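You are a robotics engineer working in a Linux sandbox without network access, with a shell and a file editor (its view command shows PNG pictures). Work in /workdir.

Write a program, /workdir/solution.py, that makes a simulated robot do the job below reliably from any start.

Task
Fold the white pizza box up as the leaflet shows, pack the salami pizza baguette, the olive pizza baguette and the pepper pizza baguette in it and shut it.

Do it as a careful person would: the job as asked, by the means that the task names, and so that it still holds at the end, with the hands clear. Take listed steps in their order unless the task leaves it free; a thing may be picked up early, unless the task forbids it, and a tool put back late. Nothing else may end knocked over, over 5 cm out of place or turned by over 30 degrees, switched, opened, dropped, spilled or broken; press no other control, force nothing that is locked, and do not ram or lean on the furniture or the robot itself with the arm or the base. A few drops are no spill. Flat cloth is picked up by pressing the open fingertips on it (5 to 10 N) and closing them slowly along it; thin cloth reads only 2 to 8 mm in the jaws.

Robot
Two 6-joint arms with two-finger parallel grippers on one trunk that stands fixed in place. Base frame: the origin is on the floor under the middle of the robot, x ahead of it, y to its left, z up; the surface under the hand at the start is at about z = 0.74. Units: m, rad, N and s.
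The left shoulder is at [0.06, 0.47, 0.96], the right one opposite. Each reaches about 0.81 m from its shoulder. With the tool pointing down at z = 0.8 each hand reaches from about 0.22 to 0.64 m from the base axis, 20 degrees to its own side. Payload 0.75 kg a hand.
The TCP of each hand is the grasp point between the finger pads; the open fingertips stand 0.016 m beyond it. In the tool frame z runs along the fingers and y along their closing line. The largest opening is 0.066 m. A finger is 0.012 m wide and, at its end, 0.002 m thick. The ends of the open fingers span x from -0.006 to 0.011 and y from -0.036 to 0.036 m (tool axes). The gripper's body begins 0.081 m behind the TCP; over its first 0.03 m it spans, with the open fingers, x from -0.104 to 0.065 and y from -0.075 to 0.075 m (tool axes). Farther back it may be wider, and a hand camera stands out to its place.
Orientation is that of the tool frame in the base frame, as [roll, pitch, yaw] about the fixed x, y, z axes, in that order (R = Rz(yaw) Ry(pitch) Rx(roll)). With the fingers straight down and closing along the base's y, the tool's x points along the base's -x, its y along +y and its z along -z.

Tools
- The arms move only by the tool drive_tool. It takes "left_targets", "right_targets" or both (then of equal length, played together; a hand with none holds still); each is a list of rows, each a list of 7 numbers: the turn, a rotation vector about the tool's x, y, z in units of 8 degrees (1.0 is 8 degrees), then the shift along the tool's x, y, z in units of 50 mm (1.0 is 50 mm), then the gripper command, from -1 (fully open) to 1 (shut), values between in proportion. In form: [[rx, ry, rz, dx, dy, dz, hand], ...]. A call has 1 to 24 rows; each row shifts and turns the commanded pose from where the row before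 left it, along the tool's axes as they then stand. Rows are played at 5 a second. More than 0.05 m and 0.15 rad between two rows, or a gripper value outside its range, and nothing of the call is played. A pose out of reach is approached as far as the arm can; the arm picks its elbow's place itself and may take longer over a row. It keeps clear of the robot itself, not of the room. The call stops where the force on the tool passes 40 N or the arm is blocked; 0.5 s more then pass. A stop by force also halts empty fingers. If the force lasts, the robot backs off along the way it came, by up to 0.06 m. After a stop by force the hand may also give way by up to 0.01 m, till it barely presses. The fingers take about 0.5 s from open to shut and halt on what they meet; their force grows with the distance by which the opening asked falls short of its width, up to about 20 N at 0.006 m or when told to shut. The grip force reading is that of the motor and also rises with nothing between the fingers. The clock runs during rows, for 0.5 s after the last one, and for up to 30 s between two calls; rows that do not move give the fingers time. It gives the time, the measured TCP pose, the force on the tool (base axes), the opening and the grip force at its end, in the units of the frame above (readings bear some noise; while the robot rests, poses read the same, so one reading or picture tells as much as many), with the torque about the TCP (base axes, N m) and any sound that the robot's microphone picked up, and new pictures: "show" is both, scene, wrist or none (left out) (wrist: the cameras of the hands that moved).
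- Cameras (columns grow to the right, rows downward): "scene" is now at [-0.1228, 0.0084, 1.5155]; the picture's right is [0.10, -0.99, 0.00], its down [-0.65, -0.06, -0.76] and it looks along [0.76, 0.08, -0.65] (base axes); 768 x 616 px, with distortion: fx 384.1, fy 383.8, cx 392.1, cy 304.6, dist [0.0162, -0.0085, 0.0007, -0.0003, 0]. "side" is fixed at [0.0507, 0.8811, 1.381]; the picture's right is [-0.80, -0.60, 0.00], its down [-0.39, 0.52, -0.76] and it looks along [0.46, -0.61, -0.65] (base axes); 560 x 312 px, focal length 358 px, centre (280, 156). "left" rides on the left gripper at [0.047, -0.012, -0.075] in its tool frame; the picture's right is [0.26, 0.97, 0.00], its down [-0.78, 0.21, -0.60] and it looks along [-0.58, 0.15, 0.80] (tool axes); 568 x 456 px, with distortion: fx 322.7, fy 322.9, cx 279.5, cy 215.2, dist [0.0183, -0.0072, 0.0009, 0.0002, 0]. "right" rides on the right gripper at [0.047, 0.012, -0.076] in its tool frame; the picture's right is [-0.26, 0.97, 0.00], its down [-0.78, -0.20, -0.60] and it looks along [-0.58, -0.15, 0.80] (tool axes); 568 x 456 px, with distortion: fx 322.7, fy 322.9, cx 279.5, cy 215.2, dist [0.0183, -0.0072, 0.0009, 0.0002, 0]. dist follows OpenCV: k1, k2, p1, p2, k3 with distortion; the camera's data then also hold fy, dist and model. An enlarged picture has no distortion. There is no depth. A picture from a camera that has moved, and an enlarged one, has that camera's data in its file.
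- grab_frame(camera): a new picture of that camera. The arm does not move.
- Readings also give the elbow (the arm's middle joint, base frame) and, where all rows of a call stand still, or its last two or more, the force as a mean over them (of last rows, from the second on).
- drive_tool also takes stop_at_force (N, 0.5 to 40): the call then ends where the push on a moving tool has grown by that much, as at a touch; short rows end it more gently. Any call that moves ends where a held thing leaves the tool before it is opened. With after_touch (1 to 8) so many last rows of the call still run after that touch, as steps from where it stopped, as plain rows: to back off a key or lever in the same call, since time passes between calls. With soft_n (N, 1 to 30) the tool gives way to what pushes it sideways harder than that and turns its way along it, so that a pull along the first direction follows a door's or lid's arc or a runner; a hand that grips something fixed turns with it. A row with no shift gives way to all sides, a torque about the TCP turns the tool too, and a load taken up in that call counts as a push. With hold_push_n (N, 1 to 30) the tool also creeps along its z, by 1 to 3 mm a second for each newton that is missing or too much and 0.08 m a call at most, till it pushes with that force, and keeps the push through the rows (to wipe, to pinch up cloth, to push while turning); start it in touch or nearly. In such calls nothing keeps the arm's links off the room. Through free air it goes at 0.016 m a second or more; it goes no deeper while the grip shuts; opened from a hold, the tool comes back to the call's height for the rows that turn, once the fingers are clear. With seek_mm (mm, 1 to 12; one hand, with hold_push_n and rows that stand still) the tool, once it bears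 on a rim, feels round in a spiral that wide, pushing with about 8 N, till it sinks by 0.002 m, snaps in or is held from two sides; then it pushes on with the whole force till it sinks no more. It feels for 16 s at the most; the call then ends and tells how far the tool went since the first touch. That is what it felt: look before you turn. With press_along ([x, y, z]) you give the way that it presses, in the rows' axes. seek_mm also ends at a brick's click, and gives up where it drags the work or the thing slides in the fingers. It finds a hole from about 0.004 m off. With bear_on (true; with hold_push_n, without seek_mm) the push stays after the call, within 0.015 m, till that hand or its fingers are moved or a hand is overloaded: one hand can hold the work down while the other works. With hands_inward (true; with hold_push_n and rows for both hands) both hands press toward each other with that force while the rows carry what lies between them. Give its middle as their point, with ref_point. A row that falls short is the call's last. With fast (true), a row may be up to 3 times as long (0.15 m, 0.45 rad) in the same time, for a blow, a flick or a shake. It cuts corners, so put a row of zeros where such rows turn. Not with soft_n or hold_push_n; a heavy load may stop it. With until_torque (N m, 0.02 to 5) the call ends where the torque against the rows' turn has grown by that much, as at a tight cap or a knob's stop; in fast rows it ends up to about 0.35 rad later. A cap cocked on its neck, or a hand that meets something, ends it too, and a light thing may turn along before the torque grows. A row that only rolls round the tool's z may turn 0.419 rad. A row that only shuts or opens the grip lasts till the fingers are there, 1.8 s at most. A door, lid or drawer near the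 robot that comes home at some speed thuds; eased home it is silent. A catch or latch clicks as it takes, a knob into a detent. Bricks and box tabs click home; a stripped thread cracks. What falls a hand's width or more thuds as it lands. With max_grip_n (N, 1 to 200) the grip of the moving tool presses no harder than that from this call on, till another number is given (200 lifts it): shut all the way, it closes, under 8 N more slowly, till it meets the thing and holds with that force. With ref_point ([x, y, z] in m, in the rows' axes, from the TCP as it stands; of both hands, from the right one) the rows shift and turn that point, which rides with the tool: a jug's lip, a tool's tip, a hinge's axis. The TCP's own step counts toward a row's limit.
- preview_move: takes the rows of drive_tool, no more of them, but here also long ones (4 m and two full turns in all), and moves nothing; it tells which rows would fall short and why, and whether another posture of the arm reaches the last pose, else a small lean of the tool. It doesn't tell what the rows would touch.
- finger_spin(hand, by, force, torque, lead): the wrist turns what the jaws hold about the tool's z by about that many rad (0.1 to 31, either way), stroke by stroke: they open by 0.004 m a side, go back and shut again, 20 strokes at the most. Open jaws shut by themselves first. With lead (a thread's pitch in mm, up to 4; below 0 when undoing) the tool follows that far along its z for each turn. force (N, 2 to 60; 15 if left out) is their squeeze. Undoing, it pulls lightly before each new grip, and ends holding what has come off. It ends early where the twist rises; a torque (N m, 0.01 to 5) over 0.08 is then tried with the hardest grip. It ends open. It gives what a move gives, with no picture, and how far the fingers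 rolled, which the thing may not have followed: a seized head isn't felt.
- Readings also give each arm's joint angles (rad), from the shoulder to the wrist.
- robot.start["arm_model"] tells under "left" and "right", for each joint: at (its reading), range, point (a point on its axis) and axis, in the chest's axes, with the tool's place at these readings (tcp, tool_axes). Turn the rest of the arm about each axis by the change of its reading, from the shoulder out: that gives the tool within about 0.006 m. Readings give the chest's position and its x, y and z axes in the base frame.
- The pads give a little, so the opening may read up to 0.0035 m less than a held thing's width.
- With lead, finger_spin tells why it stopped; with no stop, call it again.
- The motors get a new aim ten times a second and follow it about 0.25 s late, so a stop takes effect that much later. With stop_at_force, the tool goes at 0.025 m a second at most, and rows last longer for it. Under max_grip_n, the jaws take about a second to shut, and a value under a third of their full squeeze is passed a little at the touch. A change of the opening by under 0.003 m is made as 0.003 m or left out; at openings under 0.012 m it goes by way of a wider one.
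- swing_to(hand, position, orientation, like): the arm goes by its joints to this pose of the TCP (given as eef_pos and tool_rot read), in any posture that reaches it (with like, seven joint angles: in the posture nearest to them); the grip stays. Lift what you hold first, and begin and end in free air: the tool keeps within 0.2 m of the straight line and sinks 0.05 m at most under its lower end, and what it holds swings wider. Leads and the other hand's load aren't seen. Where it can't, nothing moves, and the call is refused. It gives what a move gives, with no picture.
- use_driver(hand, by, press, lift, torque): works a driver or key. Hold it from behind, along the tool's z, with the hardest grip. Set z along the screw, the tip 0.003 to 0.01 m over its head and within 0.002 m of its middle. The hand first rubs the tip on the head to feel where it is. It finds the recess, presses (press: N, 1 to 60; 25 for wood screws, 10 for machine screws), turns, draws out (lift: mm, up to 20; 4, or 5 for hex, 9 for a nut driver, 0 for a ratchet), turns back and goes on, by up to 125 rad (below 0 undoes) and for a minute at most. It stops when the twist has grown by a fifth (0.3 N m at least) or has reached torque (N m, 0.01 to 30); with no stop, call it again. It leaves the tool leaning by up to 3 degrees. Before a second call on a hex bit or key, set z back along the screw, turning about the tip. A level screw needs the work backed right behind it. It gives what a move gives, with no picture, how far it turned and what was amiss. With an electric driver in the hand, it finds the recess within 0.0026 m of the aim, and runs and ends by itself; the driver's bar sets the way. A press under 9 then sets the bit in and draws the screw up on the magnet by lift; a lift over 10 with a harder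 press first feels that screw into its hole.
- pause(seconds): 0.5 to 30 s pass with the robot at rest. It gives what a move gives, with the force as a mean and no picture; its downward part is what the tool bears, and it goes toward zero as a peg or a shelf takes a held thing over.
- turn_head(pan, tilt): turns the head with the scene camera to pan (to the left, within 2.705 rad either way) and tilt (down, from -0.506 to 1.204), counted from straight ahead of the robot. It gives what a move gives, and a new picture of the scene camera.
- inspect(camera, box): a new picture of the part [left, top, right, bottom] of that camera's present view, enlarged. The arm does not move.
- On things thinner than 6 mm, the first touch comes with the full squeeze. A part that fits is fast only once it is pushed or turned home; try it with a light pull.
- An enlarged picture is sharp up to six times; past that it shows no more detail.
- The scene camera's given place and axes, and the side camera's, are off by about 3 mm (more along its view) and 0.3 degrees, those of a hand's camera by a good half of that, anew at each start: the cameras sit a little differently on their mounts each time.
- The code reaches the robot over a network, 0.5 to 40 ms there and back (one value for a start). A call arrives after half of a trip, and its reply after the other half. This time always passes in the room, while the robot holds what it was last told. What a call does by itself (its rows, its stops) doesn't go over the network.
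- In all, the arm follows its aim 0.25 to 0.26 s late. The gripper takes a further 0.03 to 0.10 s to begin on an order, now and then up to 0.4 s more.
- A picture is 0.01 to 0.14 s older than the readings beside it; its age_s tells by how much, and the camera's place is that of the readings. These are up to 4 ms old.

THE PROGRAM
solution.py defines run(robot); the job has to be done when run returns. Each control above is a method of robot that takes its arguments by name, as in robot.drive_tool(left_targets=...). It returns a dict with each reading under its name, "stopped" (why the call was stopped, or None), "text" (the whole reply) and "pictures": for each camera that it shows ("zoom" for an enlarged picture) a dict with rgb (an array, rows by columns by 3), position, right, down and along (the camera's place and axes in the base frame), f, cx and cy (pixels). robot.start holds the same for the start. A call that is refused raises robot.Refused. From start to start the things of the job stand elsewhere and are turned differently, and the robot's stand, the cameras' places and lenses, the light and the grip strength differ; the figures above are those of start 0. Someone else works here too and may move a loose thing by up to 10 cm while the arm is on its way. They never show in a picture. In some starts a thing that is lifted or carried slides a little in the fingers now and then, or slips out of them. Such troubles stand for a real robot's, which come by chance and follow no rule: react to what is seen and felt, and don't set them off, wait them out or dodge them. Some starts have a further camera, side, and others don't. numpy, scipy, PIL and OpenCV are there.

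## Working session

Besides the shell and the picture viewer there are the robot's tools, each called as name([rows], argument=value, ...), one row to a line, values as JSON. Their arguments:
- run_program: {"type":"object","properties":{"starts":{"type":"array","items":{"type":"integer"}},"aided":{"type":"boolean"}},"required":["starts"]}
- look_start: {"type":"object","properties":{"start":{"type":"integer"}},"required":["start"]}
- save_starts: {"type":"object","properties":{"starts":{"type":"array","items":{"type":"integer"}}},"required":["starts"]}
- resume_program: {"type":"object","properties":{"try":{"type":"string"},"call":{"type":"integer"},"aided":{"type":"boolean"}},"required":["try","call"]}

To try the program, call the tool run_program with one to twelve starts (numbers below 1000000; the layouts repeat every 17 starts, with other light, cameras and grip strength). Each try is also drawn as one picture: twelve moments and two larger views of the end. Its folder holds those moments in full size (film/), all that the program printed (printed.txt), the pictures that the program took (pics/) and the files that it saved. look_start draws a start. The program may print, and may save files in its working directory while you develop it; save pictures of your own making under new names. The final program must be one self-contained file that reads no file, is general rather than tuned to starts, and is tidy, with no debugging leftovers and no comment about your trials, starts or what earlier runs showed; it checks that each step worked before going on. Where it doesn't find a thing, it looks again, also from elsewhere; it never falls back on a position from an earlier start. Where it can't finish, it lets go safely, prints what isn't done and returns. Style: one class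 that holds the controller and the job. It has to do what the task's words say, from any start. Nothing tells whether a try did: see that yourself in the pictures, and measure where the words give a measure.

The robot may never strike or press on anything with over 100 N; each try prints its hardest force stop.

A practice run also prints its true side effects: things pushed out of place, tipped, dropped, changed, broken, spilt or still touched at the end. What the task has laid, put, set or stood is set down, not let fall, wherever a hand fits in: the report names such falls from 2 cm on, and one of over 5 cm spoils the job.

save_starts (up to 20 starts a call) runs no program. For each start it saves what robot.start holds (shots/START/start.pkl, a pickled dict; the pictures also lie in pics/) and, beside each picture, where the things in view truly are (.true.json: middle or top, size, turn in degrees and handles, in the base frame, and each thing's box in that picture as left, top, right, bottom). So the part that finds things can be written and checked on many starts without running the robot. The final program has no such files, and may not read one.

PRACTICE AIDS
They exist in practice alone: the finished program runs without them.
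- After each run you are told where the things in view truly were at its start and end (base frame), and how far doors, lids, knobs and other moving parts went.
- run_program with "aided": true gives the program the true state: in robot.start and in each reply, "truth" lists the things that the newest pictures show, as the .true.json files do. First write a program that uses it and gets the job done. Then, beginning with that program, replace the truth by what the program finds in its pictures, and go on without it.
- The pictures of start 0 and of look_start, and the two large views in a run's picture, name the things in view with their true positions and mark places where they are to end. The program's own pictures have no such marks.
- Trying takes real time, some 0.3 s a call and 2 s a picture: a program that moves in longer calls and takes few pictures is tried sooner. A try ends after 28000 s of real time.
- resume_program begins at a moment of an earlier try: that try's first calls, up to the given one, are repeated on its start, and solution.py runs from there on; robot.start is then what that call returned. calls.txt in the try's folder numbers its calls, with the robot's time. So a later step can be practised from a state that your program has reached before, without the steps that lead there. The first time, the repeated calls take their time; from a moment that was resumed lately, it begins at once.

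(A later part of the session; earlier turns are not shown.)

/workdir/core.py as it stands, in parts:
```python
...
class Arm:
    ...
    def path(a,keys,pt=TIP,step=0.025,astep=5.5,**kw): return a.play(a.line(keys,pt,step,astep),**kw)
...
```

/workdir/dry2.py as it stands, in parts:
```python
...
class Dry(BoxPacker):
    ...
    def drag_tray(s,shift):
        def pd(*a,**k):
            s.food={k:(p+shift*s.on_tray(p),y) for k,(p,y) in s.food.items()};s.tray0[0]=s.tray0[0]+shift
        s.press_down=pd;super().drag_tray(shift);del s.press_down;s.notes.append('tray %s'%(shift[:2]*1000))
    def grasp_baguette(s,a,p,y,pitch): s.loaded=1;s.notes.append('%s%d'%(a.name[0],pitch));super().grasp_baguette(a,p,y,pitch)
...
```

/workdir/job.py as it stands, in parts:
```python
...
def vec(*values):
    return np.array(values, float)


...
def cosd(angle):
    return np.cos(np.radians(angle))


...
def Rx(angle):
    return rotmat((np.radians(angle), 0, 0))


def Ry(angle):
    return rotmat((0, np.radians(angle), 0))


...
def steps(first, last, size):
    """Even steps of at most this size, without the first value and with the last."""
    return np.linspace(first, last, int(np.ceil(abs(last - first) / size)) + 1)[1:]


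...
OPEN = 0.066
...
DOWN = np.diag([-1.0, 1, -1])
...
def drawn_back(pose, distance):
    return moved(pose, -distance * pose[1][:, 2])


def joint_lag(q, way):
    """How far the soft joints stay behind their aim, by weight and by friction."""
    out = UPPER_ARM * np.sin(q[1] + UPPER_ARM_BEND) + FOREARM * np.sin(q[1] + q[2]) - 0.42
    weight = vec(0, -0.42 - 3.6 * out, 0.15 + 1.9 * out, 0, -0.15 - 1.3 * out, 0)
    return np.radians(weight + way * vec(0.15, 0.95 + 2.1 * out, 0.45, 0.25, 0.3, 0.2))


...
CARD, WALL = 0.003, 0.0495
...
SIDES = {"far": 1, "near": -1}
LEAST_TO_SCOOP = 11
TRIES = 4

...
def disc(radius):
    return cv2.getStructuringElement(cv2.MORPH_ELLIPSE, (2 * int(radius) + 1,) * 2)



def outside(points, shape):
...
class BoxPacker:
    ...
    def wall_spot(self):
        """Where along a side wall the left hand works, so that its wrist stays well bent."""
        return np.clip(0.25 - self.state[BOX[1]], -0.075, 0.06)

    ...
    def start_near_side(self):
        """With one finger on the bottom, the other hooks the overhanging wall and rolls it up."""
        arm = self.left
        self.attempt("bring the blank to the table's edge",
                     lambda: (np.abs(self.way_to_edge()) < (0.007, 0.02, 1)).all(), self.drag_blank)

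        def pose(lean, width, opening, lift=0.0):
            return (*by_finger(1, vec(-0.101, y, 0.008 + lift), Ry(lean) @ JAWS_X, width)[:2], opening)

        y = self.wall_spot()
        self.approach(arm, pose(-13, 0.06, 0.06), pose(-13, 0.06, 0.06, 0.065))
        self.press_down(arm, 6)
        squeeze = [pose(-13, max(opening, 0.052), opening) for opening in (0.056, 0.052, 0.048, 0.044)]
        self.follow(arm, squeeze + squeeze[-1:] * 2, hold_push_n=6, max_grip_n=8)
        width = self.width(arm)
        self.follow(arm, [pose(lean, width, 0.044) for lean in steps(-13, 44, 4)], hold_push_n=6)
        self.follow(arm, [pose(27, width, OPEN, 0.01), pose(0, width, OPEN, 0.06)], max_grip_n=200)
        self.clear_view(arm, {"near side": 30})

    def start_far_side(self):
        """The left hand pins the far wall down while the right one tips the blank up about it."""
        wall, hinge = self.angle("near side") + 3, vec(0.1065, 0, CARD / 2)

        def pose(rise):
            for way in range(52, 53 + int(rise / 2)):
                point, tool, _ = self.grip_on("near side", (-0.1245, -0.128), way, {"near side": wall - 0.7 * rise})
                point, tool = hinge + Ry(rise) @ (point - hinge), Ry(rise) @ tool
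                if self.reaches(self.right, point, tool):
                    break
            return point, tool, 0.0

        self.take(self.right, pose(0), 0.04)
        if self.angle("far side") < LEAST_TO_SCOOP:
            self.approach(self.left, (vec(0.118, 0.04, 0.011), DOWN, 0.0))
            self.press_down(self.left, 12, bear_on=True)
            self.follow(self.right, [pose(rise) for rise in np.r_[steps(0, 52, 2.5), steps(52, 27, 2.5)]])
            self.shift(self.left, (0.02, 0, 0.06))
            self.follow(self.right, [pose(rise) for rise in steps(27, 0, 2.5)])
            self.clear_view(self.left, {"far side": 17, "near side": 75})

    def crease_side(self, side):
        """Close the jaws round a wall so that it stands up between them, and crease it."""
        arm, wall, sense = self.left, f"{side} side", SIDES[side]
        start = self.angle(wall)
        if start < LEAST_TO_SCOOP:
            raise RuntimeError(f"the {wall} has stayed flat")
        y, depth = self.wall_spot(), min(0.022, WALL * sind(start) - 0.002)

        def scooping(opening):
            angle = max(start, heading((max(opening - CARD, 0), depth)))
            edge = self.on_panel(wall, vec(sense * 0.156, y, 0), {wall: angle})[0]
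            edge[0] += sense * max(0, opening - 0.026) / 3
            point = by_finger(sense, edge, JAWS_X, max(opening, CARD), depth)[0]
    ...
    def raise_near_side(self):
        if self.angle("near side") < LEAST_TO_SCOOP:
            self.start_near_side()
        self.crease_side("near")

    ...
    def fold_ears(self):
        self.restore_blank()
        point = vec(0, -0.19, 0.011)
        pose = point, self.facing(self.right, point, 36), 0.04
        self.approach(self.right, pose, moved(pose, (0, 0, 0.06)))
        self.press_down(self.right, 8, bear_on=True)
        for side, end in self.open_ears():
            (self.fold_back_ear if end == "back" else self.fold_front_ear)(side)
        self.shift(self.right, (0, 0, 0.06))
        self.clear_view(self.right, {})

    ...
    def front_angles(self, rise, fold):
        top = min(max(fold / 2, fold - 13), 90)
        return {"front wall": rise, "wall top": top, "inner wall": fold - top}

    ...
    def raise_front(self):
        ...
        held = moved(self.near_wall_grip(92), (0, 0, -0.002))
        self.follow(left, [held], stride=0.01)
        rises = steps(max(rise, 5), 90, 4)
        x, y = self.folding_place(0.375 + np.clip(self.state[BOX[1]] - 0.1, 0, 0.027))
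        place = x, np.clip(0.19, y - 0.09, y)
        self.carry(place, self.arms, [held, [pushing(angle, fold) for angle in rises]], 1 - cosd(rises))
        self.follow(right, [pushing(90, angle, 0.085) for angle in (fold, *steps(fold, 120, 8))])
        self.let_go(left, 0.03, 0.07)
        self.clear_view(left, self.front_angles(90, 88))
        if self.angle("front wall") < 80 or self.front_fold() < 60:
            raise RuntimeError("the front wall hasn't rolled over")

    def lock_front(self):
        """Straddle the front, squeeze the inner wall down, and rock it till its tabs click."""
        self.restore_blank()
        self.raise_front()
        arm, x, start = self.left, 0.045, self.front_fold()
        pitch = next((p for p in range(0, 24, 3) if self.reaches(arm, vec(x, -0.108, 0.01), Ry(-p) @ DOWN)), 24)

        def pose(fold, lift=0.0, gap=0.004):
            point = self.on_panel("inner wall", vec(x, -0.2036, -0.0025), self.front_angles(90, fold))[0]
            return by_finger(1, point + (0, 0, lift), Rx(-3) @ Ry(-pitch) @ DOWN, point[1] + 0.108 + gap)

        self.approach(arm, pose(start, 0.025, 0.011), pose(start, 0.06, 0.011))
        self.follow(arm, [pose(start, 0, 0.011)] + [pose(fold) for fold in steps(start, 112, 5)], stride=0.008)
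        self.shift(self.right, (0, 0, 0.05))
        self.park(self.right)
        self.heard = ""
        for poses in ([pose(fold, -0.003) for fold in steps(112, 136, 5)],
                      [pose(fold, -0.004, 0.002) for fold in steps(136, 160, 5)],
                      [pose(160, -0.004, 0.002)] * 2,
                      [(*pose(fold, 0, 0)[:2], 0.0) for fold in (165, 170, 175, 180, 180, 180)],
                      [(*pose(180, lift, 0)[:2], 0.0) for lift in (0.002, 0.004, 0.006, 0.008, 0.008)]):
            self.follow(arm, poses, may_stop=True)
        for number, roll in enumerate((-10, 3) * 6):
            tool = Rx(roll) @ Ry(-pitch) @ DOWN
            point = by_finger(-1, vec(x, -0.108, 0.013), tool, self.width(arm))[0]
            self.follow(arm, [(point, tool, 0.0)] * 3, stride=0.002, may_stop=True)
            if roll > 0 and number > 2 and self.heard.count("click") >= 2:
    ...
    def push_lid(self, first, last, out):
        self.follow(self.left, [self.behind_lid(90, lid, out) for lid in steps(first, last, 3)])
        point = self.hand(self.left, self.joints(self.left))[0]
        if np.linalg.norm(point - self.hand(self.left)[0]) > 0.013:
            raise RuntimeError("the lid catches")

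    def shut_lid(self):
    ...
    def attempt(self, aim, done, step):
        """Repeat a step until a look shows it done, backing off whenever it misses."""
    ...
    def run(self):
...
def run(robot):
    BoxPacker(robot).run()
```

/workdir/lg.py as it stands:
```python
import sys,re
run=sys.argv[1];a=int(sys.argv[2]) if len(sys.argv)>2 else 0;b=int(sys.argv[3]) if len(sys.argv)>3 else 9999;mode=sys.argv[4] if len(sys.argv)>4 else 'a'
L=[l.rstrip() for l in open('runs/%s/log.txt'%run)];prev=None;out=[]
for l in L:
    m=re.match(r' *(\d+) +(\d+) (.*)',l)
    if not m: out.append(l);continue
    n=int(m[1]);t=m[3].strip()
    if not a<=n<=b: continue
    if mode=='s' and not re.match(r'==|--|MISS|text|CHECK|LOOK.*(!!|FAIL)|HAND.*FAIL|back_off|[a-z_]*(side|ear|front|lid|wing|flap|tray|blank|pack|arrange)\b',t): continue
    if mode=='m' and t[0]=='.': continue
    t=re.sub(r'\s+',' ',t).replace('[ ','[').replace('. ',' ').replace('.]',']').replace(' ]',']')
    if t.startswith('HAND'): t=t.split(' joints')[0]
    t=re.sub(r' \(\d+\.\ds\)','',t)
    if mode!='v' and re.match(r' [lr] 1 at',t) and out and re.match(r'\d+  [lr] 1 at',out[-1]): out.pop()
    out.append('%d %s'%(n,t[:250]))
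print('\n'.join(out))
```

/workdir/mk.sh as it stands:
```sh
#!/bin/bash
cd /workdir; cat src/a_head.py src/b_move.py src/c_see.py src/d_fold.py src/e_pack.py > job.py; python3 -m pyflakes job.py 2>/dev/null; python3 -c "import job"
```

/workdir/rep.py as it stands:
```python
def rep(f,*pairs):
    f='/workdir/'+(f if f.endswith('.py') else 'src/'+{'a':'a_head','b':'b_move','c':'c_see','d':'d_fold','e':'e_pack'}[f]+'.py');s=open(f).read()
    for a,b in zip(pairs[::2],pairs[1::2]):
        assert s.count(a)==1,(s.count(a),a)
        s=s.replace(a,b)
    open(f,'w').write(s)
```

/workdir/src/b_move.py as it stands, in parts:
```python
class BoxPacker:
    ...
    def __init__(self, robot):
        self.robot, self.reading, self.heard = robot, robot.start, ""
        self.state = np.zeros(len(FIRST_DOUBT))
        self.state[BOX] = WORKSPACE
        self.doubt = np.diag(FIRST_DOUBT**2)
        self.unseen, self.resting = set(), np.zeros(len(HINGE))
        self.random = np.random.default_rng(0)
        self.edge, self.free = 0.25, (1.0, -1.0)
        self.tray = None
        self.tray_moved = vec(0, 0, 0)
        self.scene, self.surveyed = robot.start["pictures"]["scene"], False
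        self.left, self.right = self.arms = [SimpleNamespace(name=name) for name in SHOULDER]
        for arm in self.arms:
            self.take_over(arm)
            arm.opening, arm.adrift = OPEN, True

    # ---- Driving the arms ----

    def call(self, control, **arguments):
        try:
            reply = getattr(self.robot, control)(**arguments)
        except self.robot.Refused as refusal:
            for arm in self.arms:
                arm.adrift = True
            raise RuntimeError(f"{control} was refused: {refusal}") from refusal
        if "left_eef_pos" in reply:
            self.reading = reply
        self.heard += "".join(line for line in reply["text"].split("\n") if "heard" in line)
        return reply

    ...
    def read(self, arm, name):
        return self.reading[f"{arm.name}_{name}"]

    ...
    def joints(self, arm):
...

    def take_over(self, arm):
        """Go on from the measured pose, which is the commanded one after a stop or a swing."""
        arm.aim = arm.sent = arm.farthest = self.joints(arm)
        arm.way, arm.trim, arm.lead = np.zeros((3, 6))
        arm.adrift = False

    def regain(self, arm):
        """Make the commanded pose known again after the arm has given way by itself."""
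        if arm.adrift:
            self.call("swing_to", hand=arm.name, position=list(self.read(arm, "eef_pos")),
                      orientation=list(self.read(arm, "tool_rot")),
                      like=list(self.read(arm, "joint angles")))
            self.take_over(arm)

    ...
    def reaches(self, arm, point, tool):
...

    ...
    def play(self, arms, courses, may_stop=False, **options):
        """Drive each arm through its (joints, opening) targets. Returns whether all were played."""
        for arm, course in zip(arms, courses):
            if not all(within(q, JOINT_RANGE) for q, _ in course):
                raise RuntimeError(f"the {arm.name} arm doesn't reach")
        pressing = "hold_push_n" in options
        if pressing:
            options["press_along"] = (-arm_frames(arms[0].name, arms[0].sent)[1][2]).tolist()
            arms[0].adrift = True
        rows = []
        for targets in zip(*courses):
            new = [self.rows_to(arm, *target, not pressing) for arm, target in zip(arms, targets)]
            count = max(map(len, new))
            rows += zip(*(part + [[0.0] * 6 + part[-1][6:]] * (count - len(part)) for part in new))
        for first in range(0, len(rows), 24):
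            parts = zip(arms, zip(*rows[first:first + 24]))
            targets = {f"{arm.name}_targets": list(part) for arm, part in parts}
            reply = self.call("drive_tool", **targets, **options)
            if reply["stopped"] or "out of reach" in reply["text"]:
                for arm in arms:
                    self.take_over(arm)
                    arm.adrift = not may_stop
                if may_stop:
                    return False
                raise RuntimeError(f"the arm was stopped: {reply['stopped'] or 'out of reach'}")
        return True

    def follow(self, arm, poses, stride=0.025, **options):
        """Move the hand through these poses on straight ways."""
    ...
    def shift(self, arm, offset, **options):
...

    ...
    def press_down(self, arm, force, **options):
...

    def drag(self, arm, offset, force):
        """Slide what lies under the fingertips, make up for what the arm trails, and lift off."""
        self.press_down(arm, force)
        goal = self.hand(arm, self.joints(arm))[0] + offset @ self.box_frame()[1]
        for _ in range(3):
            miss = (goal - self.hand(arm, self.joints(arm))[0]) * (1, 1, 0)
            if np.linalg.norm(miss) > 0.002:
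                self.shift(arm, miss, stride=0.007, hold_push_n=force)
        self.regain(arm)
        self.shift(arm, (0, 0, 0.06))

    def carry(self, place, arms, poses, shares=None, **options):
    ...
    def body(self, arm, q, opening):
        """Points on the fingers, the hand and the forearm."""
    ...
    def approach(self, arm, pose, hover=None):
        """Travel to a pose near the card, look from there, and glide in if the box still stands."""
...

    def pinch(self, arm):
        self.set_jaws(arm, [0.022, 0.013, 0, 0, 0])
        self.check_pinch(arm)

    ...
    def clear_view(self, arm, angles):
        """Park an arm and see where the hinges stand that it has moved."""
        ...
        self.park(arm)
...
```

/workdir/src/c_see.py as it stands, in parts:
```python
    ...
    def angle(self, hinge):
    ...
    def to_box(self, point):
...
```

```bash
cd /workdir && cat > /tmp/p1.py <<'EOF'
from rep import rep
rep('a','''    weight = vec(0, -0.42 - 3.6 * out, 0.15 + 1.9 * out, 0, -0.15 - 1.3 * out, 0)
    return np.radians(weight + way * vec(0.15, 0.95 + 2.1 * out, 0.45, 0.25, 0.3, 0.2))''',
'''    weight = vec(0, -1.2 - 2.5 * out, -0.5 - 0.5 * out, 0, 0.05, 0)
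    return np.radians(weight + way * vec(0.15, 1.05 + 2.2 * out, 0.48, 0.2, 0.25, 0.15))''',
'''cv2.MORPH_ELLIPSE, (2 * int(radius) + 1,) * 2)


''','''cv2.MORPH_ELLIPSE, (2 * int(radius) + 1,) * 2)

''')
rep('b','''        if arm.adrift:
            self.call("swing_to",''','''        if arm.adrift:
            asked = self.joints(arm)
            self.call("swing_to",''',
'''            self.take_over(arm)

    def hand(''','''            self.take_over(arm)
            arm.sent, arm.lead = asked, asked - arm.aim

    def hand(''',
'''which is the commanded one after a stop or a swing.''','''which is the commanded one after a stop.''',
'''arm.adrift = not may_stop''','''arm.adrift = True''',
'''        self.regain(arm)
        self.shift(arm, (0, 0, 0.06))
''','''        self.lift_off(arm)

    def lift_off(self, arm):
        self.regain(arm)
        self.shift(arm, (0, 0, 0.06))
''')
rep('d','''        self.follow(arm, [pose(27, width, OPEN, 0.01), pose(0, width, OPEN, 0.06)], max_grip_n=200)
''','''        self.follow(arm, [pose(27, width, OPEN, 0.01)], max_grip_n=200)
        self.regain(arm)
        self.follow(arm, [pose(0, width, OPEN, 0.06)])
''',
'''            self.shift(self.left, (0.02, 0, 0.06))
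''','''            self.regain(self.left)
            self.shift(self.left, (0.02, 0, 0.06))
''',
'''        self.shift(self.right, (0, 0, 0.06))
        self.clear_view(self.right, {})''','''        self.lift_off(self.right)
        self.clear_view(self.right, {})''',
'''        self.shift(self.right, (0, 0, 0.05))
''','''        self.follow(self.right, [drawn_back(self.hand(self.right), 0.07)])
''')
EOF
python3 /tmp/p1.py && ./mk.sh && for r in 063_start2 063_start6 063_start7 063_start10 063_start12; do echo $r; python3 lg.py $r 0 200 v | grep -A16 'crease_side' | grep -v HAND | cut -c1-150 | head -40; done
```

```text
063_start2
62 crease_side near
62 approach left [-134 7 3]
63  l 22 at [-136.7 9.7 56] off [-3 3 -2.5] 0.9° w 50.5/50 F [3 -1 3]
64 LOOK ok 1.00 box [437 243] -4.0 err [1 1.1] 0.3 |NS 27/27
66  l 1 at [-138.4 9.2 54.7] off [-4.6 2.5 -3.8] 1.0° w 50.5/50 F [-1 2 3]
67  l 5 at [-135.8 7.6 4.9] off [-2.1 0.8 1.4] 0.7° w 49.3/50 F [-2 1 19]
68  l 1 at [-134.1 6.2 4.5] off [-0.4 -0.6 1] 0.3° w 49.0/50 F [-4 2 24]
69  l 15 at [-105.4 5.2 28.6] off [-0.4 -1.6 -2.2] 0.3° w 10.4/0 F [-10 5 10]
69 MISS the left hand doesn't hold the card < check_pinch < crease_side < raise_near_side
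69 back_off
70  l 3 at [-105.7 6.9 25.2] off [-0.4 1.8 -3.4] 0.5° w 25.5/25 F [-5 2 2] max_grip_n
71  l 6 at [-104.9 8.2 90.6] off [0.3 3 -8] 1.0° w 25.3/25 F [-2 1 -6]
73  l 20 at [-151.2 352.8 303] off [-0.6 0.6 -7.5] 1.2° w 28.4/30 F [1 -0 -6]
73 find_box
75 LOOK ok 1.00 box [470 242] -3.1 err [1.4 1.6] -0.1 |NS 27/?
76 LOOK ok 0.99 box [469 242] -3.2 err [0.5 1] -0.2 |NS 27/?
76 crease_side near
76 approach left [-133 8 4]
77  l 21 at [-137.3 11.3 52.7] off [-3.8 3.2 -5.8] 0.7° w 50.4/50 F [3 -1 4]
78 LOOK ok 1.00 box [469 242] -3.2 err [0.6 1.3] 0.2 |NS 27/28
80  l 1 at [-138 11.5 52.4] off [-4.5 3.3 -6.1] 0.7° w 50.4/50 F [3 -1 3]
81  l 5 at [-135.3 9.7 4.6] off [-1.8 1.5 1.1] 0.5° w 49.6/50 F [-2 4 18]
82  l 1 at [-133.6 8.8 4.3] off [-0.1 0.6 0.8] 0.4° w 49.4/50 F [-8 7 20]
83  l 15 at [-108.2 7.6 26.7] off [-3.2 -0.6 -3.5] 0.4° w 11.3/0 F [-10 4 10]
83 MISS the left hand doesn't hold the card < check_pinch < crease_side < raise_near_side
83 back_off
84  l 3 at [-108.2 10.3 24] off [0 2.7 -2.7] 0.6° w 26.5/26 F [-6 4 1] max_grip_n
85  l 6 at [-109.2 11.1 89] off [-1.4 3.5 -7.7] 1.1° w 26.5/26 F [-1 1 -7]
87  l 20 at [-177.3 354 305] off [0.2 -0 -5.6] 1.2° w 29.4/30 F [0 -1 -6]
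87 find_box
89 LOOK ok 1.00 box [497 244] -2.8 err [1.5 1.6] 0.2 |NS 27/?
90 LOOK ok 0.99 box [496 244] -2.8 err [0.6 1.2] 0.2 |NS 27/?
90 crease_side near
90 approach left [-133 6 4]
91  l 21 at [-136.5 8.5 52.7] off [-3 2.5 -5.8] 0.7° w 49.4/50 F [2 -2 3]
92 LOOK ok 0.99 box [496 244] -2.8 err [0.8 1.4] 0.3 |NS 27/28
94  l 1 at [-137.8 8.7 51] off [-4.4 2.7 -7.5] 1.0° w 49.4/50 F [-1 1 3]
95  l 5 at [-136.3 7.4 4.7] off [-2.9 1.4 1.2] 0.5° w 48.2/50 F [-6 4 20]
96  l 1 at [-135.9 7.2 4.5] off [-2.5 1.2 1] 0.3° w 47.7/50 F [-13 8 24]
97  l 1 at [-132.1 5.2 4.1] off [1.4 -0.8 0.6] 0.6° w 48.2/50 F [-11 8 23]
063_start6
70 crease_side near
70 approach left [-134 21 3]
71  l 22 at [-134.7 25.1 53.1] off [-0.6 4.3 -5.4] 0.8° w 51.0/50 F [2 -2 4]
72 LOOK ok 0.99 box [441 229] 19.9 err [2.7 0.4] 0.1 |NS 26/26
74  l 1 at [-135.8 25.6 51.6] off [-1.6 4.8 -6.9] 1.0° w 51.0/50 F [1 1 3]
75  l 5 at [-135.5 23.8 3.7] off [-1.3 3.1 0.2] 0.5° w 50.5/50 F [-1 2 18]
76  l 1 at [-135.2 23.3 3.7] off [-1 2.6 0.2] 0.6° w 50.2/50 F [-11 12 21]
77  l 1 at [-135.1 22.7 3.7] off [-1 1.9 0.2] 0.6° w 50.2/50 F [-10 10 22]
78  l 1 at [-134.4 20.7 3.4] off [-0.2 -0 -0.1] 0.6° w 50.5/50 F [-10 11 24]
79  l 15 at [-108.6 18.7 28.5] off [-3.6 -2 -3.2] 0.6° w 9.7/0 F [-11 6 12]
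79 MISS the left hand doesn't hold the card < check_pinch < crease_side < raise_near_side
79 back_off
80  l 3 at [-106.6 22.9 23.8] off [2.1 4.2 -4.7] 1.0° w 24.8/25 F [-6 5 1] max_grip_n
81  l 6 at [-105 23.6 88.3] off [3.3 4.3 -10.2] 1.6° w 24.8/25 F [-1 1 -5]
83  l 21 at [9.9 391.5 303.4] off [-0.5 -0.8 -7] 1.1° w 30.8/30 F [-0 0 -6]
83 find_box
85 LOOK ok 1.00 box [472 243] 20.8 err [3.6 0.6] -0.2 |NS 25/?
86 LOOK ok 0.99 box [471 243] 20.7 err [2.5 0.2] -0.3 |NS 26/? NW -3/-0
86 crease_side near
86 approach left [-134 7 3]
87  l 22 at [-135 10.4 53.1] off [-1 2.9 -5.4] 0.7° w 48.9/50 F [2 -1 3]
88 LOOK ok 0.99 box [471 243] 20.7 err [2.5 0.1] 0.1 |NS 26/27 NW -3/-0
90  l 1 at [-136 10.1 52.3] off [-2 2.6 -6.2] 0.8° w 48.9/50 F [1 -1 3]
91  l 5 at [-135.5 9.4 3.4] off [-1.5 1.9 -0.1] 0.4° w 50.8/50 F [-3 4 19]
92  l 1 at [-134.8 8.5 3.6] off [-0.8 1 0.1] 0.2° w 50.5/50 F [-12 11 20]
93  l 15 at [-110.3 6.3 30.5] off [-5.3 -1.2 -0.8] 0.7° w 8.4/0 F [-10 3 13]
93 MISS the left hand doesn't hold the card < check_pinch < crease_side < raise_near_side
93 back_off
94  l 3 at [-107.7 9.8 25.9] off [2.6 3.5 -4.6] 0.8° w 23.5/23 F [-4 3 3] max_grip_n
95  l 6 at [-107.6 11 88.8] off [2.4 4.8 -11.7] 1.3° w 23.5/23 F [1 0 -5]
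97  l 21 at [-17.8 388.2 299.1] off [-1.3 -2 -11.4] 2.0° w 29.4/30 F [1 0 -5]
97 find_box
99 LOOK ok 0.99 box [500 254] 20.9 err [3.3 0.2] -0.1 |NS 27/?
100 LOOK ok 0.98 box [499 254] 20.9 err [2.1 -0.3] -0.1 |NS 28/?
100 crease_side near
100 approach left [-133 -4 4]
101  l 22 at [-134.6 0.2 51.3] off [-1.3 4.2 -7.2] 1.1° w 49.4/50 F [-6 7 1]
102 LOOK ok 0.98 box [499 254] 20.9 err [2.4 -0] 0.1 |NS 28/29
104  l 1 at [-134.6 -0.8 51.2] off [-1.3 3.2 -7.3] 1.0° w 49.4/50 F [-5 5 2]
105  l 5 at [-134.7 -1.7 4.1] off [-1.4 2.4 0.6] 0.7° w 48.9/50 F [-2 2 18]
063_start7
62 crease_side near
62 approach left [-135 -33 3]
63  l 21 at [-138.2 -29.4 54] off [-3.7 3.2 -4.5] 1.0° w 51.0/50 F [0 -0 4]
64 LOOK ok 1.00 box [495 283] -14.3 err [-2.8 -1.6] 0.1 |NS 24/25
66  l 1 at [-139.3 -30.3 52.7] off [-4.8 2.3 -5.8] 1.3° w 51.0/50 F [-1 1 4]
67  l 5 at [-136.8 -31.3 4.3] off [-2.3 1.3 0.8] 0.6° w 49.9/50 F [-3 3 22]
68  l 1 at [-134.6 -32.1 3.9] off [-0.1 0.5 0.4] 0.1° w 49.9/50 F [-12 8 23]
69  l 15 at [-105.8 -33.2 30.4] off [-0.8 -0.5 -2] 0.4° w 9.1/0 F [-8 3 12]
69 MISS the left hand doesn't hold the card < check_pinch < crease_side < raise_near_side
69 back_off
70  l 3 at [-106.1 -31.3 25.9] off [-0.3 1.9 -4.5] 0.4° w 24.2/24 F [-1 0 2] max_grip_n
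71  l 6 at [-106.7 -30.3 89.1] off [-1.2 3.1 -11.4] 1.4° w 24.2/24 F [0 -1 -5]
73  l 20 at [-260.9 263.1 302.4] off [-0.8 0.9 -7.7] 1.5° w 30.2/30 F [1 1 -4]
73 find_box
75 LOOK ok 0.99 box [526 274] -13.7 err [-2.2 -1.2] 0.3 |NS 24/26
76 LOOK ok 0.98 box [525 274] -13.8 err [-3.3 -1.5] 0.2 |NS 24/26
76 crease_side near
76 approach left [-135 -24 4]
77  l 21 at [-139.7 -22.6 52.5] off [-5 1 -6] 1.0° w 49.1/50 F [3 -0 4]
78 LOOK ok 0.99 box [525 274] -13.8 err [-3.1 -1.8] 0.2 |NS 24/26
80  l 1 at [-140.7 -22.9 51.3] off [-6 0.7 -7.2] 1.0° w 49.1/50 F [2 -1 2]
81  l 5 at [-138.2 -24.5 3.9] off [-3.5 -0.9 0.4] 0.4° w 50.4/50 F [-3 2 16]
82  l 1 at [-136.3 -24.7 3.8] off [-1.7 -1.1 0.3] 0.3° w 50.2/50 F [-12 4 18]
83  l 1 at [-136.3 -24.6 3.5] off [-1.7 -1 0] 0.3° w 49.9/50 F [-13 3 20]
84  l 1 at [-135 -24.3 3.4] off [-0.4 -0.7 -0.1] 0.2° w 49.9/50 F [-13 4 20]
85  l 15 at [-107.3 -19.5 24.3] off [-2.3 4.1 -8.4] 0.9° w 0.0/0 F [-8 4 3]
85 MISS the left hand doesn't hold the card < check_pinch < crease_side < raise_near_side
85 back_off
86  l 3 at [-107.6 -19.2 24.7] off [-0.3 0.4 0.4] 0.2° w 15.1/15 F [-7 3 0] max_grip_n
87  l 6 at [-106.2 -18.9 87.9] off [0 0.9 -6.4] 0.9° w 15.1/15 F [-1 0 -6]
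89  l 20 at [-290.2 265 302.7] off [-1.3 -1.1 -7.3] 1.5° w 29.9/30 F [6 3 1]
89 find_box
91 LOOK ok 0.98 box [552 271] -13.0 err [-1.6 -1.7] -0.0 |NS 14/17
92 LOOK ok 0.99 box [551 271] -13.1 err [-2.7 -2] -0.1 |NS 15/17
92 crease_side near
92 approach left [-137 -21 4]
93  l 21 at [-142.4 -20.1 53.3] off [-5.1 0.9 -5.2] 0.7° w 48.9/50 F [2 -0 4]
94 LOOK ok 1.00 box [551 271] -13.1 err [-2.5 -1.5] 0.2 |NS 15/17
96  l 1 at [-142.9 -20.7 52.6] off [-5.6 0.3 -5.9] 0.7° w 48.9/50 F [2 0 4]
97  l 5 at [-140.9 -21.8 3.6] off [-3.7 -0.7 0.1] 0.4° w 50.4/50 F [-4 2 15]
063_start10
59 crease_side near
59 approach left [-135 -75 4]
60  l 21 at [-138.2 -73.2 53.8] off [-3.4 1.8 -4.7] 1.0° w 50.0/50 F [1 -0 4]
61 LOOK ok 0.99 box [447 337] -4.0 err [-0.1 3.9] 0.1 |NS 24/24
63  l 1 at [-139.3 -73.7 52.8] off [-4.6 1.3 -5.7] 1.1° w 50.0/50 F [0 2 4]
64  l 5 at [-138.7 -74.5 4.4] off [-3.9 0.5 0.9] 0.7° w 49.0/50 F [-5 4 23]
65  l 1 at [-135.1 -76.2 3.6] off [-0.3 -1.2 0.1] 0.4° w 48.6/50 F [-13 9 23]
66  l 15 at [-108.4 -73 25.8] off [-3.4 2 -7.2] 0.9° w 0.0/0 F [-7 4 2]
66 MISS the left hand doesn't hold the card < check_pinch < crease_side < raise_near_side
66 back_off
67  l 3 at [-107.9 -72.7 25.8] off [0.5 0.3 -0] 0.0° w 15.0/15 F [-4 3 2] max_grip_n
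68  l 6 at [-106.5 -72.8 90.1] off [1 0.6 -5.7] 0.8° w 15.0/15 F [0 -1 -6]
70  l 20 at [-160.3 268.9 300.6] off [0.2 0.9 -10.4] 1.5° w 29.9/30 F [1 0 -4]
70 find_box
72 LOOK ok 0.99 box [475 339] -2.5 err [1 4.4] 0.1 |NS 16/17
73 LOOK ok 0.99 box [474 338] -2.5 err [0.2 3.9] 0.0 |NS 17/17
73 crease_side near
73 approach left [-137 -75 4]
74  l 20 at [-141.5 -72.8 53.4] off [-4.5 2.2 -5.1] 0.6° w 50.3/50 F [2 -0 4]
75 LOOK ok 1.00 box [474 338] -2.5 err [0.2 4] 0.2 |NS 17/17
77  l 1 at [-142.3 -73.4 51.9] off [-5.3 1.6 -6.6] 0.7° w 50.3/50 F [1 -0 4]
78  l 5 at [-142.2 -74.9 3.5] off [-5.2 0.1 0] 0.7° w 49.1/50 F [-7 4 22]
79  l 1 at [-139.2 -75.4 3.2] off [-2.3 -0.4 -0.3] 0.2° w 49.0/50 F [-13 6 21]
80  l 1 at [-137.7 -75.9 3.2] off [-0.8 -0.9 -0.3] 0.3° w 49.1/50 F [-14 6 21]
81 text: stopped in row 4 (left hand): the force on the tool passed its limit at 40 N (the readings are from after the stop); the commanded pose is no
81  l 15 at [-135.9 -76.1 3.6] off [0 0 0] 0.0° w 35.4/0 F [0 -1 2]
81 MISS the arm was stopped: stopped in row 4 (left hand): the force on the tool passed its limit at 40 N (the readings are from after the stop); the 
81 back_off
82  l 1 at [-135.6 -75.6 3.6] off [0.3 0.4 -0] 0.0° w 0.0/0 F [-1 0 1] stop_at_force
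83  l 3 at [-135 -76.1 4.1] off [0.9 -0 0.5] 0.3° w 15.0/15 F [4 -2 1] max_grip_n
84  l 6 at [-137.1 -73.7 70.6] off [-0.6 2.1 -3] 0.7° w 15.0/15 F [0 0 -7]
86  l 20 at [-178.8 269.2 304.8] off [1.9 -0.4 -6.3] 1.6° w 29.9/30 F [2 0 -5]
86 find_box
88 LOOK ok 0.99 box [481 341] -1.6 err [1.1 4.2] 0.2 |NS 10/12
89 LOOK ok 0.99 box [480 340] -1.6 err [0.2 3.8] 0.1 |NS 11/12
89 start_near_side
89 -- -1 bring the blank to the table's edge
89 drag_blank
89 approach left [-20 85 11]
90  l 14 at [-20.9 84 60.2] off [-0.9 -1 -5.8] 0.7° w 61.0/60 F [-6 2 3]
063_start12
65 crease_side near
65 approach left [-135 60 4]
66  l 24 at [-134.7 64 54.6] off [-0.2 4 -3.9] 0.9° w 51.1/50 F [1 -1 4]
67 LOOK ok 0.98 box [437 86] -2.0 err [-3.2 1.7] 0.4 |NS 25/25
69  l 1 at [-136.5 64.3 53.8] off [-2 4.3 -4.7] 1.1° w 51.1/50 F [1 0 3]
70  l 5 at [-136.2 62 4.4] off [-1.6 2 0.9] 0.5° w 50.8/50 F [1 1 13]
71  l 1 at [-134.1 60.1 3.7] off [0.5 0.1 0.2] 0.5° w 50.8/50 F [-4 7 12]
72  l 15 at [-106.9 57.9 32.1] off [-1.9 -2.1 -0.3] 0.5° w 6.8/0 F [-8 7 12]
72 crease left 90 144 86 30
73  l 14 at [-80.8 57.7 23.8] off [0.7 -2.3 2.1] 0.8° w 2.2/0 F [-9 7 14]
77  l 15 at [-109.5 60.2 35] off [-0.9 0.2 0.6] 0.3° w 1.8/0 F [3 -3 5]
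77 carry [402 87]
78  l 5 at [-141.5 57.1 35] off [4.6 1.3 0.6] 0.9° w 1.8/0 F [10 -6 2]
78 let_go left
79  l 3 at [-108.6 60.2 34] off [0.1 0.2 -0.3] 0.5° w 25.9/26 F [3 -2 -1] max_grip_n
80  l 3 at [-114.1 61.8 87.1] off [-1.3 1.8 -7.1] 1.2° w 25.9/26 F [0 2 -5]
--
112 crease_side far
112 approach left [138 60 3]
114  l 28 at [135.5 62.7 52.6] off [-2.5 2.7 -5.9] 0.5° w 50.0/50 F [-14 10 0]
115 LOOK ok 0.87 box [407 88] -1.3 err [-2.3 2.3] -0.1 |NS 88/85 FS 11/14 NB -4/?
117  l 1 at [134.6 63.1 51.7] off [-3.3 3.1 -6.8] 0.7° w 50.0/50 F [17 -12 -3]
118  l 5 at [137.4 61.3 3.2] off [-0.6 1.3 -0.3] 0.5° w 50.4/50 F [10 -6 14]
119  l 15 at [112 70.7 43] off [7 10.7 -0] 1.5° w 3.2/0 F [18 -5 1]
119 crease left 90 144 86 30
120  l 14 at [73.4 61.9 31.3] off [0.5 1.9 3.4] 0.4° w 2.2/0 F [-0 1 9]
124  l 15 at [108.3 59 45.9] off [-1.1 -1 0.9] 0.6° w 1.8/0 F [-11 6 5]
124 let_go left
125  l 3 at [106.5 60.4 39.2] off [-2.9 0.4 -5.7] 0.4° w 25.9/26 F [-12 7 0] max_grip_n
126  l 3 at [111.4 61.6 99] off [-2.1 1.6 -5.8] 0.6° w 25.9/26 F [-0 1 -4]
126 let_go right
127  r 3 at [-105.7 -130.2 18.8] off [1.9 2.3 -0.6] 0.7° w 25.9/26 F [-0 1 2] max_grip_n
128  r 3 at [-108.5 -179.7 54.4] off [0.8 0.1 -2] 0.4° w 25.9/26 F [5 5 -7]
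```

```bash
cd /workdir && python3 - <<'EOF'
import glob,os,json
for r in ['063_start2','063_start6','063_start7','063_start10','063_start12']:
    fs=sorted(glob.glob('runs/%s/pics/*.png'%r),key=os.path.getmtime)
    t=[os.path.getmtime(f) for f in fs]
    L=open('runs/%s/log.txt'%r).read().strip().split('\n')[-1][:12]
    print(r,len(fs),L,[int(x)%10000 for x in t[::12]],int(t[-1])%10000, [ (os.path.basename(f),int(os.path.getmtime(f))%10000) for f in glob.glob('runs/%s/ck_*'%r)][:6])
EOF
ls runs/063_start12 runs/063_start12/pics | head -30; head -5 runs/063_start12/calls.txt; df -h /workdir | tail -1; du -sh runs
```

```text
063_start2 37  100   185   [0, 0, 0, 0] 0 [('ck_56.1_0.3109_-0.6042.pkl', 2362)]
063_start6 41  108   210   [0, 0, 0, 0] 0 [('ck_75.8_0.3095_-0.6050.pkl', 2415)]
063_start7 38  101   190   [0, 0, 0, 0] 0 [('ck_59.8_0.3080_-0.6050.pkl', 2423)]
063_start10 78  323   727   [0, 0, 0, 0, 0, 0, 0] 0 [('ck_405.4_0.3095_-0.6046.pkl', 3131), ('ck_406.4_0.3093_-0.6046.pkl', 3132), ('ck_56.6_0.3089_-0.6053.pkl', 2367), ('ck_287.3_0.3129_-0.6036.pkl', 2852), ('ck_629.5_0.3097_-0.6038.pkl', 3626)]
063_start12 99  449   984   [0, 0, 0, 0, 0, 0, 0, 0, 0] 0 [('ck_195.2_0.3112_-0.6034.pkl', 2631), ('ck_323.1_0.3112_-0.6060.pkl', 2954), ('ck_324.1_0.3110_-0.6060.pkl', 2955), ('ck_632.5_0.3076_-0.6044.pkl', 3696), ('ck_67.3_0.3106_-0.6038.pkl', 2396)]
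runs/063_start12:
calls.txt
ck_195.2_0.3112_-0.6034.pkl
ck_323.1_0.3112_-0.6060.pkl
ck_324.1_0.3110_-0.6060.pkl
ck_632.5_0.3076_-0.6044.pkl
ck_67.3_0.3106_-0.6038.pkl
film
film.png
log.txt
pics
printed.txt
rec.pkl
solution.py

runs/063_start12/pics:
000_left.json
000_left.png
000_right.json
000_right.png
000_scene.json
000_scene.png
000_side.json
000_side.png
008_scene.json
008_scene.png
009_zoom.json
009_zoom.png
010_zoom.json
010_zoom.png
1 0.8 s swing_to
2 6.1 s drive_tool
3 7.8 s drive_tool
4 8.6 s swing_to
5 12.9 s drive_tool
/dev/vda        252G  2.4G   79G   3% /
905M	runs
```

```bash
cd /workdir && cat > /tmp/p2.py <<'EOF'
from rep import rep
rep('a','LEAST_TO_SCOOP = 11\n','LEAST_TO_SCOOP = {"far": 11, "near": 38}\n')
rep('b','''    def pinch(self, arm):''','''    def check_place(self, arm, slack, trouble):
        if np.linalg.norm(self.hand(arm, self.joints(arm))[0] - self.hand(arm)[0]) > slack:
            raise RuntimeError(trouble)

    def pinch(self, arm):''')
rep('d','''        y = self.wall_spot()
        self.approach(arm, pose(-13, 0.06, 0.06), pose(-13, 0.06, 0.06, 0.065))
        self.press_down(arm, 6)
        squeeze = [pose(-13, max(opening, 0.052), opening) for opening in (0.056, 0.052, 0.048, 0.044)]
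        self.follow(arm, squeeze + squeeze[-1:] * 2, hold_push_n=6, max_grip_n=8)
        width = self.width(arm)
        self.follow(arm, [pose(lean, width, 0.044) for lean in steps(-13, 44, 4)], hold_push_n=6)
''','''        y, start = self.wall_spot(), self.angle("near side")
        span = 0.004 + WALL * cosd(start + 13)
        self.approach(arm, pose(-13, 0.06, 0.06), pose(-13, 0.06, 0.06, 0.065))
        self.press_down(arm, 6)
        squeeze = [pose(-13, max(opening, span), opening) for opening in steps(0.06, span - 0.008, 0.0042)]
        self.follow(arm, squeeze + squeeze[-1:] * 2, hold_push_n=6, max_grip_n=8)
        width = self.width(arm)
        self.follow(arm, [pose(lean, width, arm.opening) for lean in steps(-13, 44, 4)], hold_push_n=6)
''',
'''self.clear_view(arm, {"near side": 30})''','''self.clear_view(arm, {"near side": 26 + start})''',
'''if self.angle("far side") < LEAST_TO_SCOOP:''','''if self.angle("far side") < LEAST_TO_SCOOP["far"]:''',
'''if start < LEAST_TO_SCOOP:''','''if start < LEAST_TO_SCOOP[side]:''',
'''        if self.angle("near side") < LEAST_TO_SCOOP:
            self.start_near_side()
''','''        self.attempt("start the near side wall", lambda: self.angle("near side") > LEAST_TO_SCOOP["near"],
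                     self.start_near_side)
''',
'''        self.clear_view(left, self.front_angles(90, 88))
''','''        squared = {f"{side} {part}": 90 for side in SIDES for part in ("side", "front ear")}
        self.clear_view(left, {**self.front_angles(90, 103), **squared})
''',
'''        pitch = next((p for p in range(0, 24, 3) if self.reaches(arm, vec(x, -0.108, 0.01), Ry(-p) @ DOWN)), 24)
''','''        pitch = next((pitch for pitch in range(0, 30, 3)
                      if self.reaches(arm, vec(x, -0.108, 0.01), Rx(3) @ Ry(-pitch) @ DOWN)), 30)
''',
'''[pose(fold) for fold in steps(start, 112, 5)], stride=0.008)''','''[pose(fold) for fold in steps(start, 118, 5)], stride=0.008)''',
'''        for poses in ([pose(fold, -0.003) for fold in steps(112, 136, 5)],
                      [pose(fold, -0.004, 0.002) for fold in steps(136, 160, 5)],
''','''        self.follow(arm, [pose(fold, -0.003) for fold in steps(118, 136, 5)], may_stop=True)
        self.check_place(arm, 0.018, "the fingers have landed on the front wall")
        for poses in ([pose(fold, -0.004, 0.002) for fold in steps(136, 160, 5)],
''')
rep('e','''        point = self.hand(self.left, self.joints(self.left))[0]
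        if np.linalg.norm(point - self.hand(self.left)[0]) > 0.013:
            raise RuntimeError("the lid catches")
''','''        self.check_place(self.left, 0.015, "the lid catches")
''')
rep('dry2.py','''        s.press_down=pd;super().drag_tray(shift);del s.press_down;''','''        s.press_down=pd;super().drag_tray(shift);del s.press_down;''')
EOF
python3 /tmp/p2.py && ./mk.sh && time python3 dry2.py 2>&1 | cut -c1-330
```

```text
The box is folded, packed and shut.
The box is folded, packed and shut.
The box is folded, packed and shut.
The box is folded, packed and shut.
The box is folded, packed and shut.
The box is folded, packed and shut.
The box is folded, packed and shut.
The box is folded, packed and shut.
The box is folded, packed and shut.
The box is folded, packed and shut.
The box is folded, packed and shut.
The box is folded, packed and shut.
The box is folded, packed and shut.
The box is folded, packed and shut.
The box is folded, packed and shut.
The box is folded, packed and shut.
The box is folded, packed and shut.
L0 rows 3245 [410. 232.] [410. 190.] [430. 127.] [430. 170.] [415. 244.] tray [-122.  100.] l0 l10 l35 tray [ 122. -100.] [465. 170.] 
   lock_front hands 11; fold_wing l q2 2; drag r room -24; lift_off r room -4; shut_lid hands 12; push_lid hands 14
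L1 rows 3106 [402. 297.] [402. 207.] [410. 192.] [410. 192.] [378. 229.] tray [-12.  20.] l0 l10 l35 tray [ 12. -20.] [418. 192.] 
   start_far_side r room -2; crease_side r room -2; fold_front_ear hands 17; fold_wing l q2 -0; shut_lid hands 12; push_lid hands 14
L2 rows 3138 [402. 244.] [402. 190.] [410. 139.] [410. 170.] [378. 196.] tray [-67.  60.] l35 l10 l0 tray [ 67. -60.] [418. 170.] 
   start_far_side r room -2; crease_side r room -2; lock_front hands 7; fold_wing l q2 -1; drag r room 2; lift_off r room 9; shut_lid hands 12; push_lid hands 14
L3 rows 3187 [402. 200.] [402. 190.] [410.  65.] [410. 170.] [378. 102.] tray [-88.  20.] l35 r26 r18 tray [ 88. -20.] [418. 170.] 
   lock_front hands 7; fold_wing l q2 -1; shut_lid hands 12; push_lid hands 14
L4 rows 3162 [402. 224.] [402. 190.] [410. 119.] [410. 170.] [378. 126.] tray [-104.   10.] l10 l26 r26 tray [104. -10.] [418. 170.] 
   start_far_side r room -2; crease_side r room -2; lock_front hands 7; fold_wing l q2 -1; shut_lid hands 12; push_lid hands 14
L5 rows 3183 [402. 210.] [402. 190.] [410. 105.] [410. 170.] [378. 112.] tray [-95.  10.] l26 r26 r18 tray [ 95. -10.] [418. 170.] 
   start_far_side r room -2; crease_side r room -2; lock_front hands 7; fold_wing l q2 -1; pack r q1 1; shut_lid hands 12; push_lid hands 14
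L6 rows 3215 [402. 217.] [402. 190.] [410. 112.] [410. 170.] [378. 109.] tray [-46.   0.] l26 r26 r18 tray [46. -0.] [418. 170.] 
   survey/travel l q2 -0; start_far_side r room -2; crease_side r room -2; lock_front hands 7; fold_wing l q2 -1; pack r q1 2; shut_lid hands 12; push_lid hands 14
L7 rows 3186 [405. 284.] [405. 194.] [425. 179.] [425. 179.] [410. 256.] tray [-82.  80.] l0 l0 l35 tray [ 82. -80.] [460. 179.] 
   fold_front_ear hands 16; lock_front hands 11; fold_wing l q2 2; hold_box r q1 2; drag r room -14; lift_off r room -4; shut_lid hands 12; push_lid hands 14
L8 rows 3212 [402. 206.] [402. 190.] [410. 101.] [410. 170.] [378. 108.] tray [-34.  10.] l26 r26 r18 tray [ 34. -10.] [418. 170.] 
   start_far_side r room -2; crease_side r room -2; lock_front hands 7; fold_wing l q2 -1; pack r q1 2; shut_lid hands 12; push_lid hands 14
L9 rows 3212 [402. 220.] [402. 190.] [410. 115.] [410. 170.] [378. 202.] tray [-59.  70.] l35 l10 l0 tray [ 59. -70.] [418. 170.] 
   start_far_side r room -2; crease_side r room -2; lock_front hands 7; fold_wing l q2 -1; drag r room 2; lift_off r room 9; shut_lid hands 12; push_lid hands 14
L10 rows 2979 [402. 334.] [402. 244.] [410. 229.] [410. 229.] [378. 256.] tray [-16.  10.] l35 l18 l0 [418. 239.] 
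   start_far_side r room -2; crease_side hands 3; crease_side r room -2; fold_front_ear hands 19; lock_front hands 19; fold_wing l q2 2; grasp_baguette l room 9; shut_lid hands 12; push_lid hands 14
L11 rows 3181 [402. 211.] [402. 190.] [410. 106.] [410. 170.] [378. 213.] tray [-92.  90.] l35 l10 l0 tray [ 92. -90.] [418. 170.] 
   start_far_side r room -2; crease_side r room -2; lock_front hands 7; fold_wing l q2 -1; drag r room -11; lift_off r room 9; shut_lid hands 12; push_lid hands 14
L12 rows 3175 [402.  95.] [375.  95.] [410. -70.] [410. 170.] [378. -73.] r0 r0 r0 [418.  55.] 
   lock_front/travel hands 14; lock_front hands 1; fold_wing l q2 -1; shut_lid hands 12; push_lid hands 14
L13 rows 3197 [410. 272.] [410. 190.] [430. 167.] [430. 170.] [415. 234.] tray [-63.  50.] l0 l10 l35 tray [ 63. -50.] [465. 170.] 
   fold_front_ear hands 18; lock_front hands 11; fold_wing l q2 2; drag r room 9; lift_off r room 9; shut_lid hands 12; push_lid hands 14
L14 rows 3050 [402. 178.] [402. 178.] [410.  13.] [410. 170.] [378.  10.] r10 r0 r10 [418. 138.] 
   lock_front hands 5; fold_wing l q2 -1; shut_lid hands 12; push_lid hands 14
L15 rows 3168 [402. 265.] [402. 190.] [410. 160.] [410. 170.] [378. 247.] tray [-107.   70.] l0 l10 l35 tray [107. -70.] [418. 170.] 
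   start_far_side r room -2; crease_side r room -2; lock_front hands 7; fold_wing l q2 -1; drag r room -5; lift_off r room -4; shut_lid hands 12; push_lid hands 14
L16 rows 3058 [402. 200.] [402. 190.] [410.  57.] [410. 170.] [378.  54.] r26 r10 r26 [418. 170.] 
   lock_front hands 7; fold_wing l q2 -1; shut_lid hands 12; push_lid hands 14
real	0m41.569s
user	1m20.976s
sys	0m0.654s
```

```bash
cd /workdir && cat > /tmp/close.py <<'EOF'
import sys;sys.path.insert(0,'/workdir')
from dry2 import *
FN=sys.argv[1]
class D2(Dry):
    def play(s,arms,courses,**k):
        st=[f.name for f in traceback.extract_stack()]
        if FN not in st or 'travel' in st: return super().play(arms,courses,**k)
        best=(9,)
        for ts in zip(*courses):
            super().play(arms,[[t] for t in ts],**k)
            B=[s.body(a,a.aim,a.opening) for a in s.arms];d,i=cKDTree(B[0]).query(B[1]);j=d.argmin()
            if d[j]<best[0]:
                H=[s.hand(a) for a in s.arms];loc=[(s.to_box(p)-h[0])@h[1]*1000 for p,h in zip((B[0][i[j]],B[1][j]),H)]
                best=(d[j],'gap %.0f'%(d[j]*1000),'at',s.to_box(B[1][j])*1000,'in left',loc[0],'in right',loc[1],'L',H[0][0]*1000,H[0][1][:,2]*100,'R',H[1][0]*1000,H[1][1][:,2]*100)
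        if best[0]<0.025: print(s.i,st[-3],*best[1:])
        return True
for i in sys.argv[2:]:
    try: D2(int(i)).run()
    except SystemError: pass
EOF
python3 /tmp/close.py lock_front 2 12 14; python3 /tmp/close.py shut_lid 2; python3 /tmp/close.py crease_side 10
```

```text
2 arrive gap 15 at [ -23. -121.  148.] in left [ 63. -25. -84.] in right [ -37.  -61. -107.] L [ 45. -89.  70.] [  -0.   -5. -100.] R [-75. -72.  41.] [ 13.  60. -79.]
2 lock_front gap 7 at [ -22. -115.  140.] in left [ 63. -25. -84.] in right [-37. -61. -97.] L [ 45. -89.  52.] [   0.   -5. -100.] R [-75. -72.  41.] [ 13.  60. -79.]
2 lock_front gap 24 at [ -11. -132.  158.] in left [  33.  -48. -117.] in right [-37. -75. -97.] L [ 45. -87.  35.] [   0.   -5. -100.] R [-78. -86.  59.] [ 13.  60. -79.]
The box is folded, packed and shut.
12 approach gap 14 at [-53. -92. 203.] in left [  63.  -12. -111.] in right [ -84.  -22. -141.] L [ 45. -89. 105.] [ 21.  -5. -98.] R [-75. -72.  41.] [ -1.  62. -79.]
12 arrive gap 3 at [ -13. -108.  148.] in left [ 43. -25. -84.] in right [ -37.  -61. -107.] L [ 45. -89.  72.] [ 21.  -5. -98.] R [-75. -72.  41.] [ -1.  62. -79.]
12 lock_front gap 1 at [ -13. -131.  155.] in left [  33.  -48. -117.] in right [ -23.  -61. -127.] L [ 45. -89.  45.] [ 21.  -5. -98.] R [-75. -72.  41.] [ -1.  62. -79.]
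12 lock_front gap 2 at [   1. -116.  158.] in left [  19.  -34. -127.] in right [-37. -75. -97.] L [ 45. -87.  35.] [ 21.  -5. -98.] R [-75. -86.  59.] [ -1.  62. -79.]
The box is folded, packed and shut.
14 arrive gap 13 at [ -21. -119.  148.] in left [ 63. -25. -84.] in right [ -37.  -61. -107.] L [ 45. -89.  70.] [   0.   -5. -100.] R [-75. -72.  41.] [ 11.  61. -79.]
14 lock_front gap 5 at [ -20. -113.  140.] in left [ 63. -25. -84.] in right [-37. -61. -97.] L [ 45. -89.  52.] [   0.   -5. -100.] R [-75. -72.  41.] [ 11.  61. -79.]
14 lock_front gap 21 at [  -9. -129.  158.] in left [  33.  -48. -117.] in right [-37. -75. -97.] L [ 45. -87.  35.] [   0.   -5. -100.] R [-77. -86.  59.] [ 11.  61. -79.]
The box is folded, packed and shut.
2 shut_lid gap 12 at [-42. -76. 216.] in left [ 19. -75. -97.] in right [-106.   22. -101.] L [  0. -57.  97.] [ 26. -58. -77.] R [-20. -92.  70.] [ -0.  64. -77.]
2 push_lid gap 14 at [-31. -76. 216.] in left [  5. -75. -97.] in right [-106.   11. -101.] L [  0. -59.  89.] [ 26. -58. -77.] R [-20. -92.  70.] [ -0.  64. -77.]
The box is folded, packed and shut.
10 crease gap 2 at [ -37. -182.  112.] in left [-106.  -22. -141.] in right [-37. -75. -97.] L [ 80. -75.  29.] [ 72.   0. -69.] R [-107. -128.   19.] [  3.  79. -61.]
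10 crease gap 2 at [ -37. -182.  112.] in left [-106.  -22. -141.] in right [-37. -75. -97.] L [ 80. -75.  29.] [ 72.   0. -69.] R [-107. -128.   19.] [  3.  79. -61.]
The box is folded, packed and shut.
```

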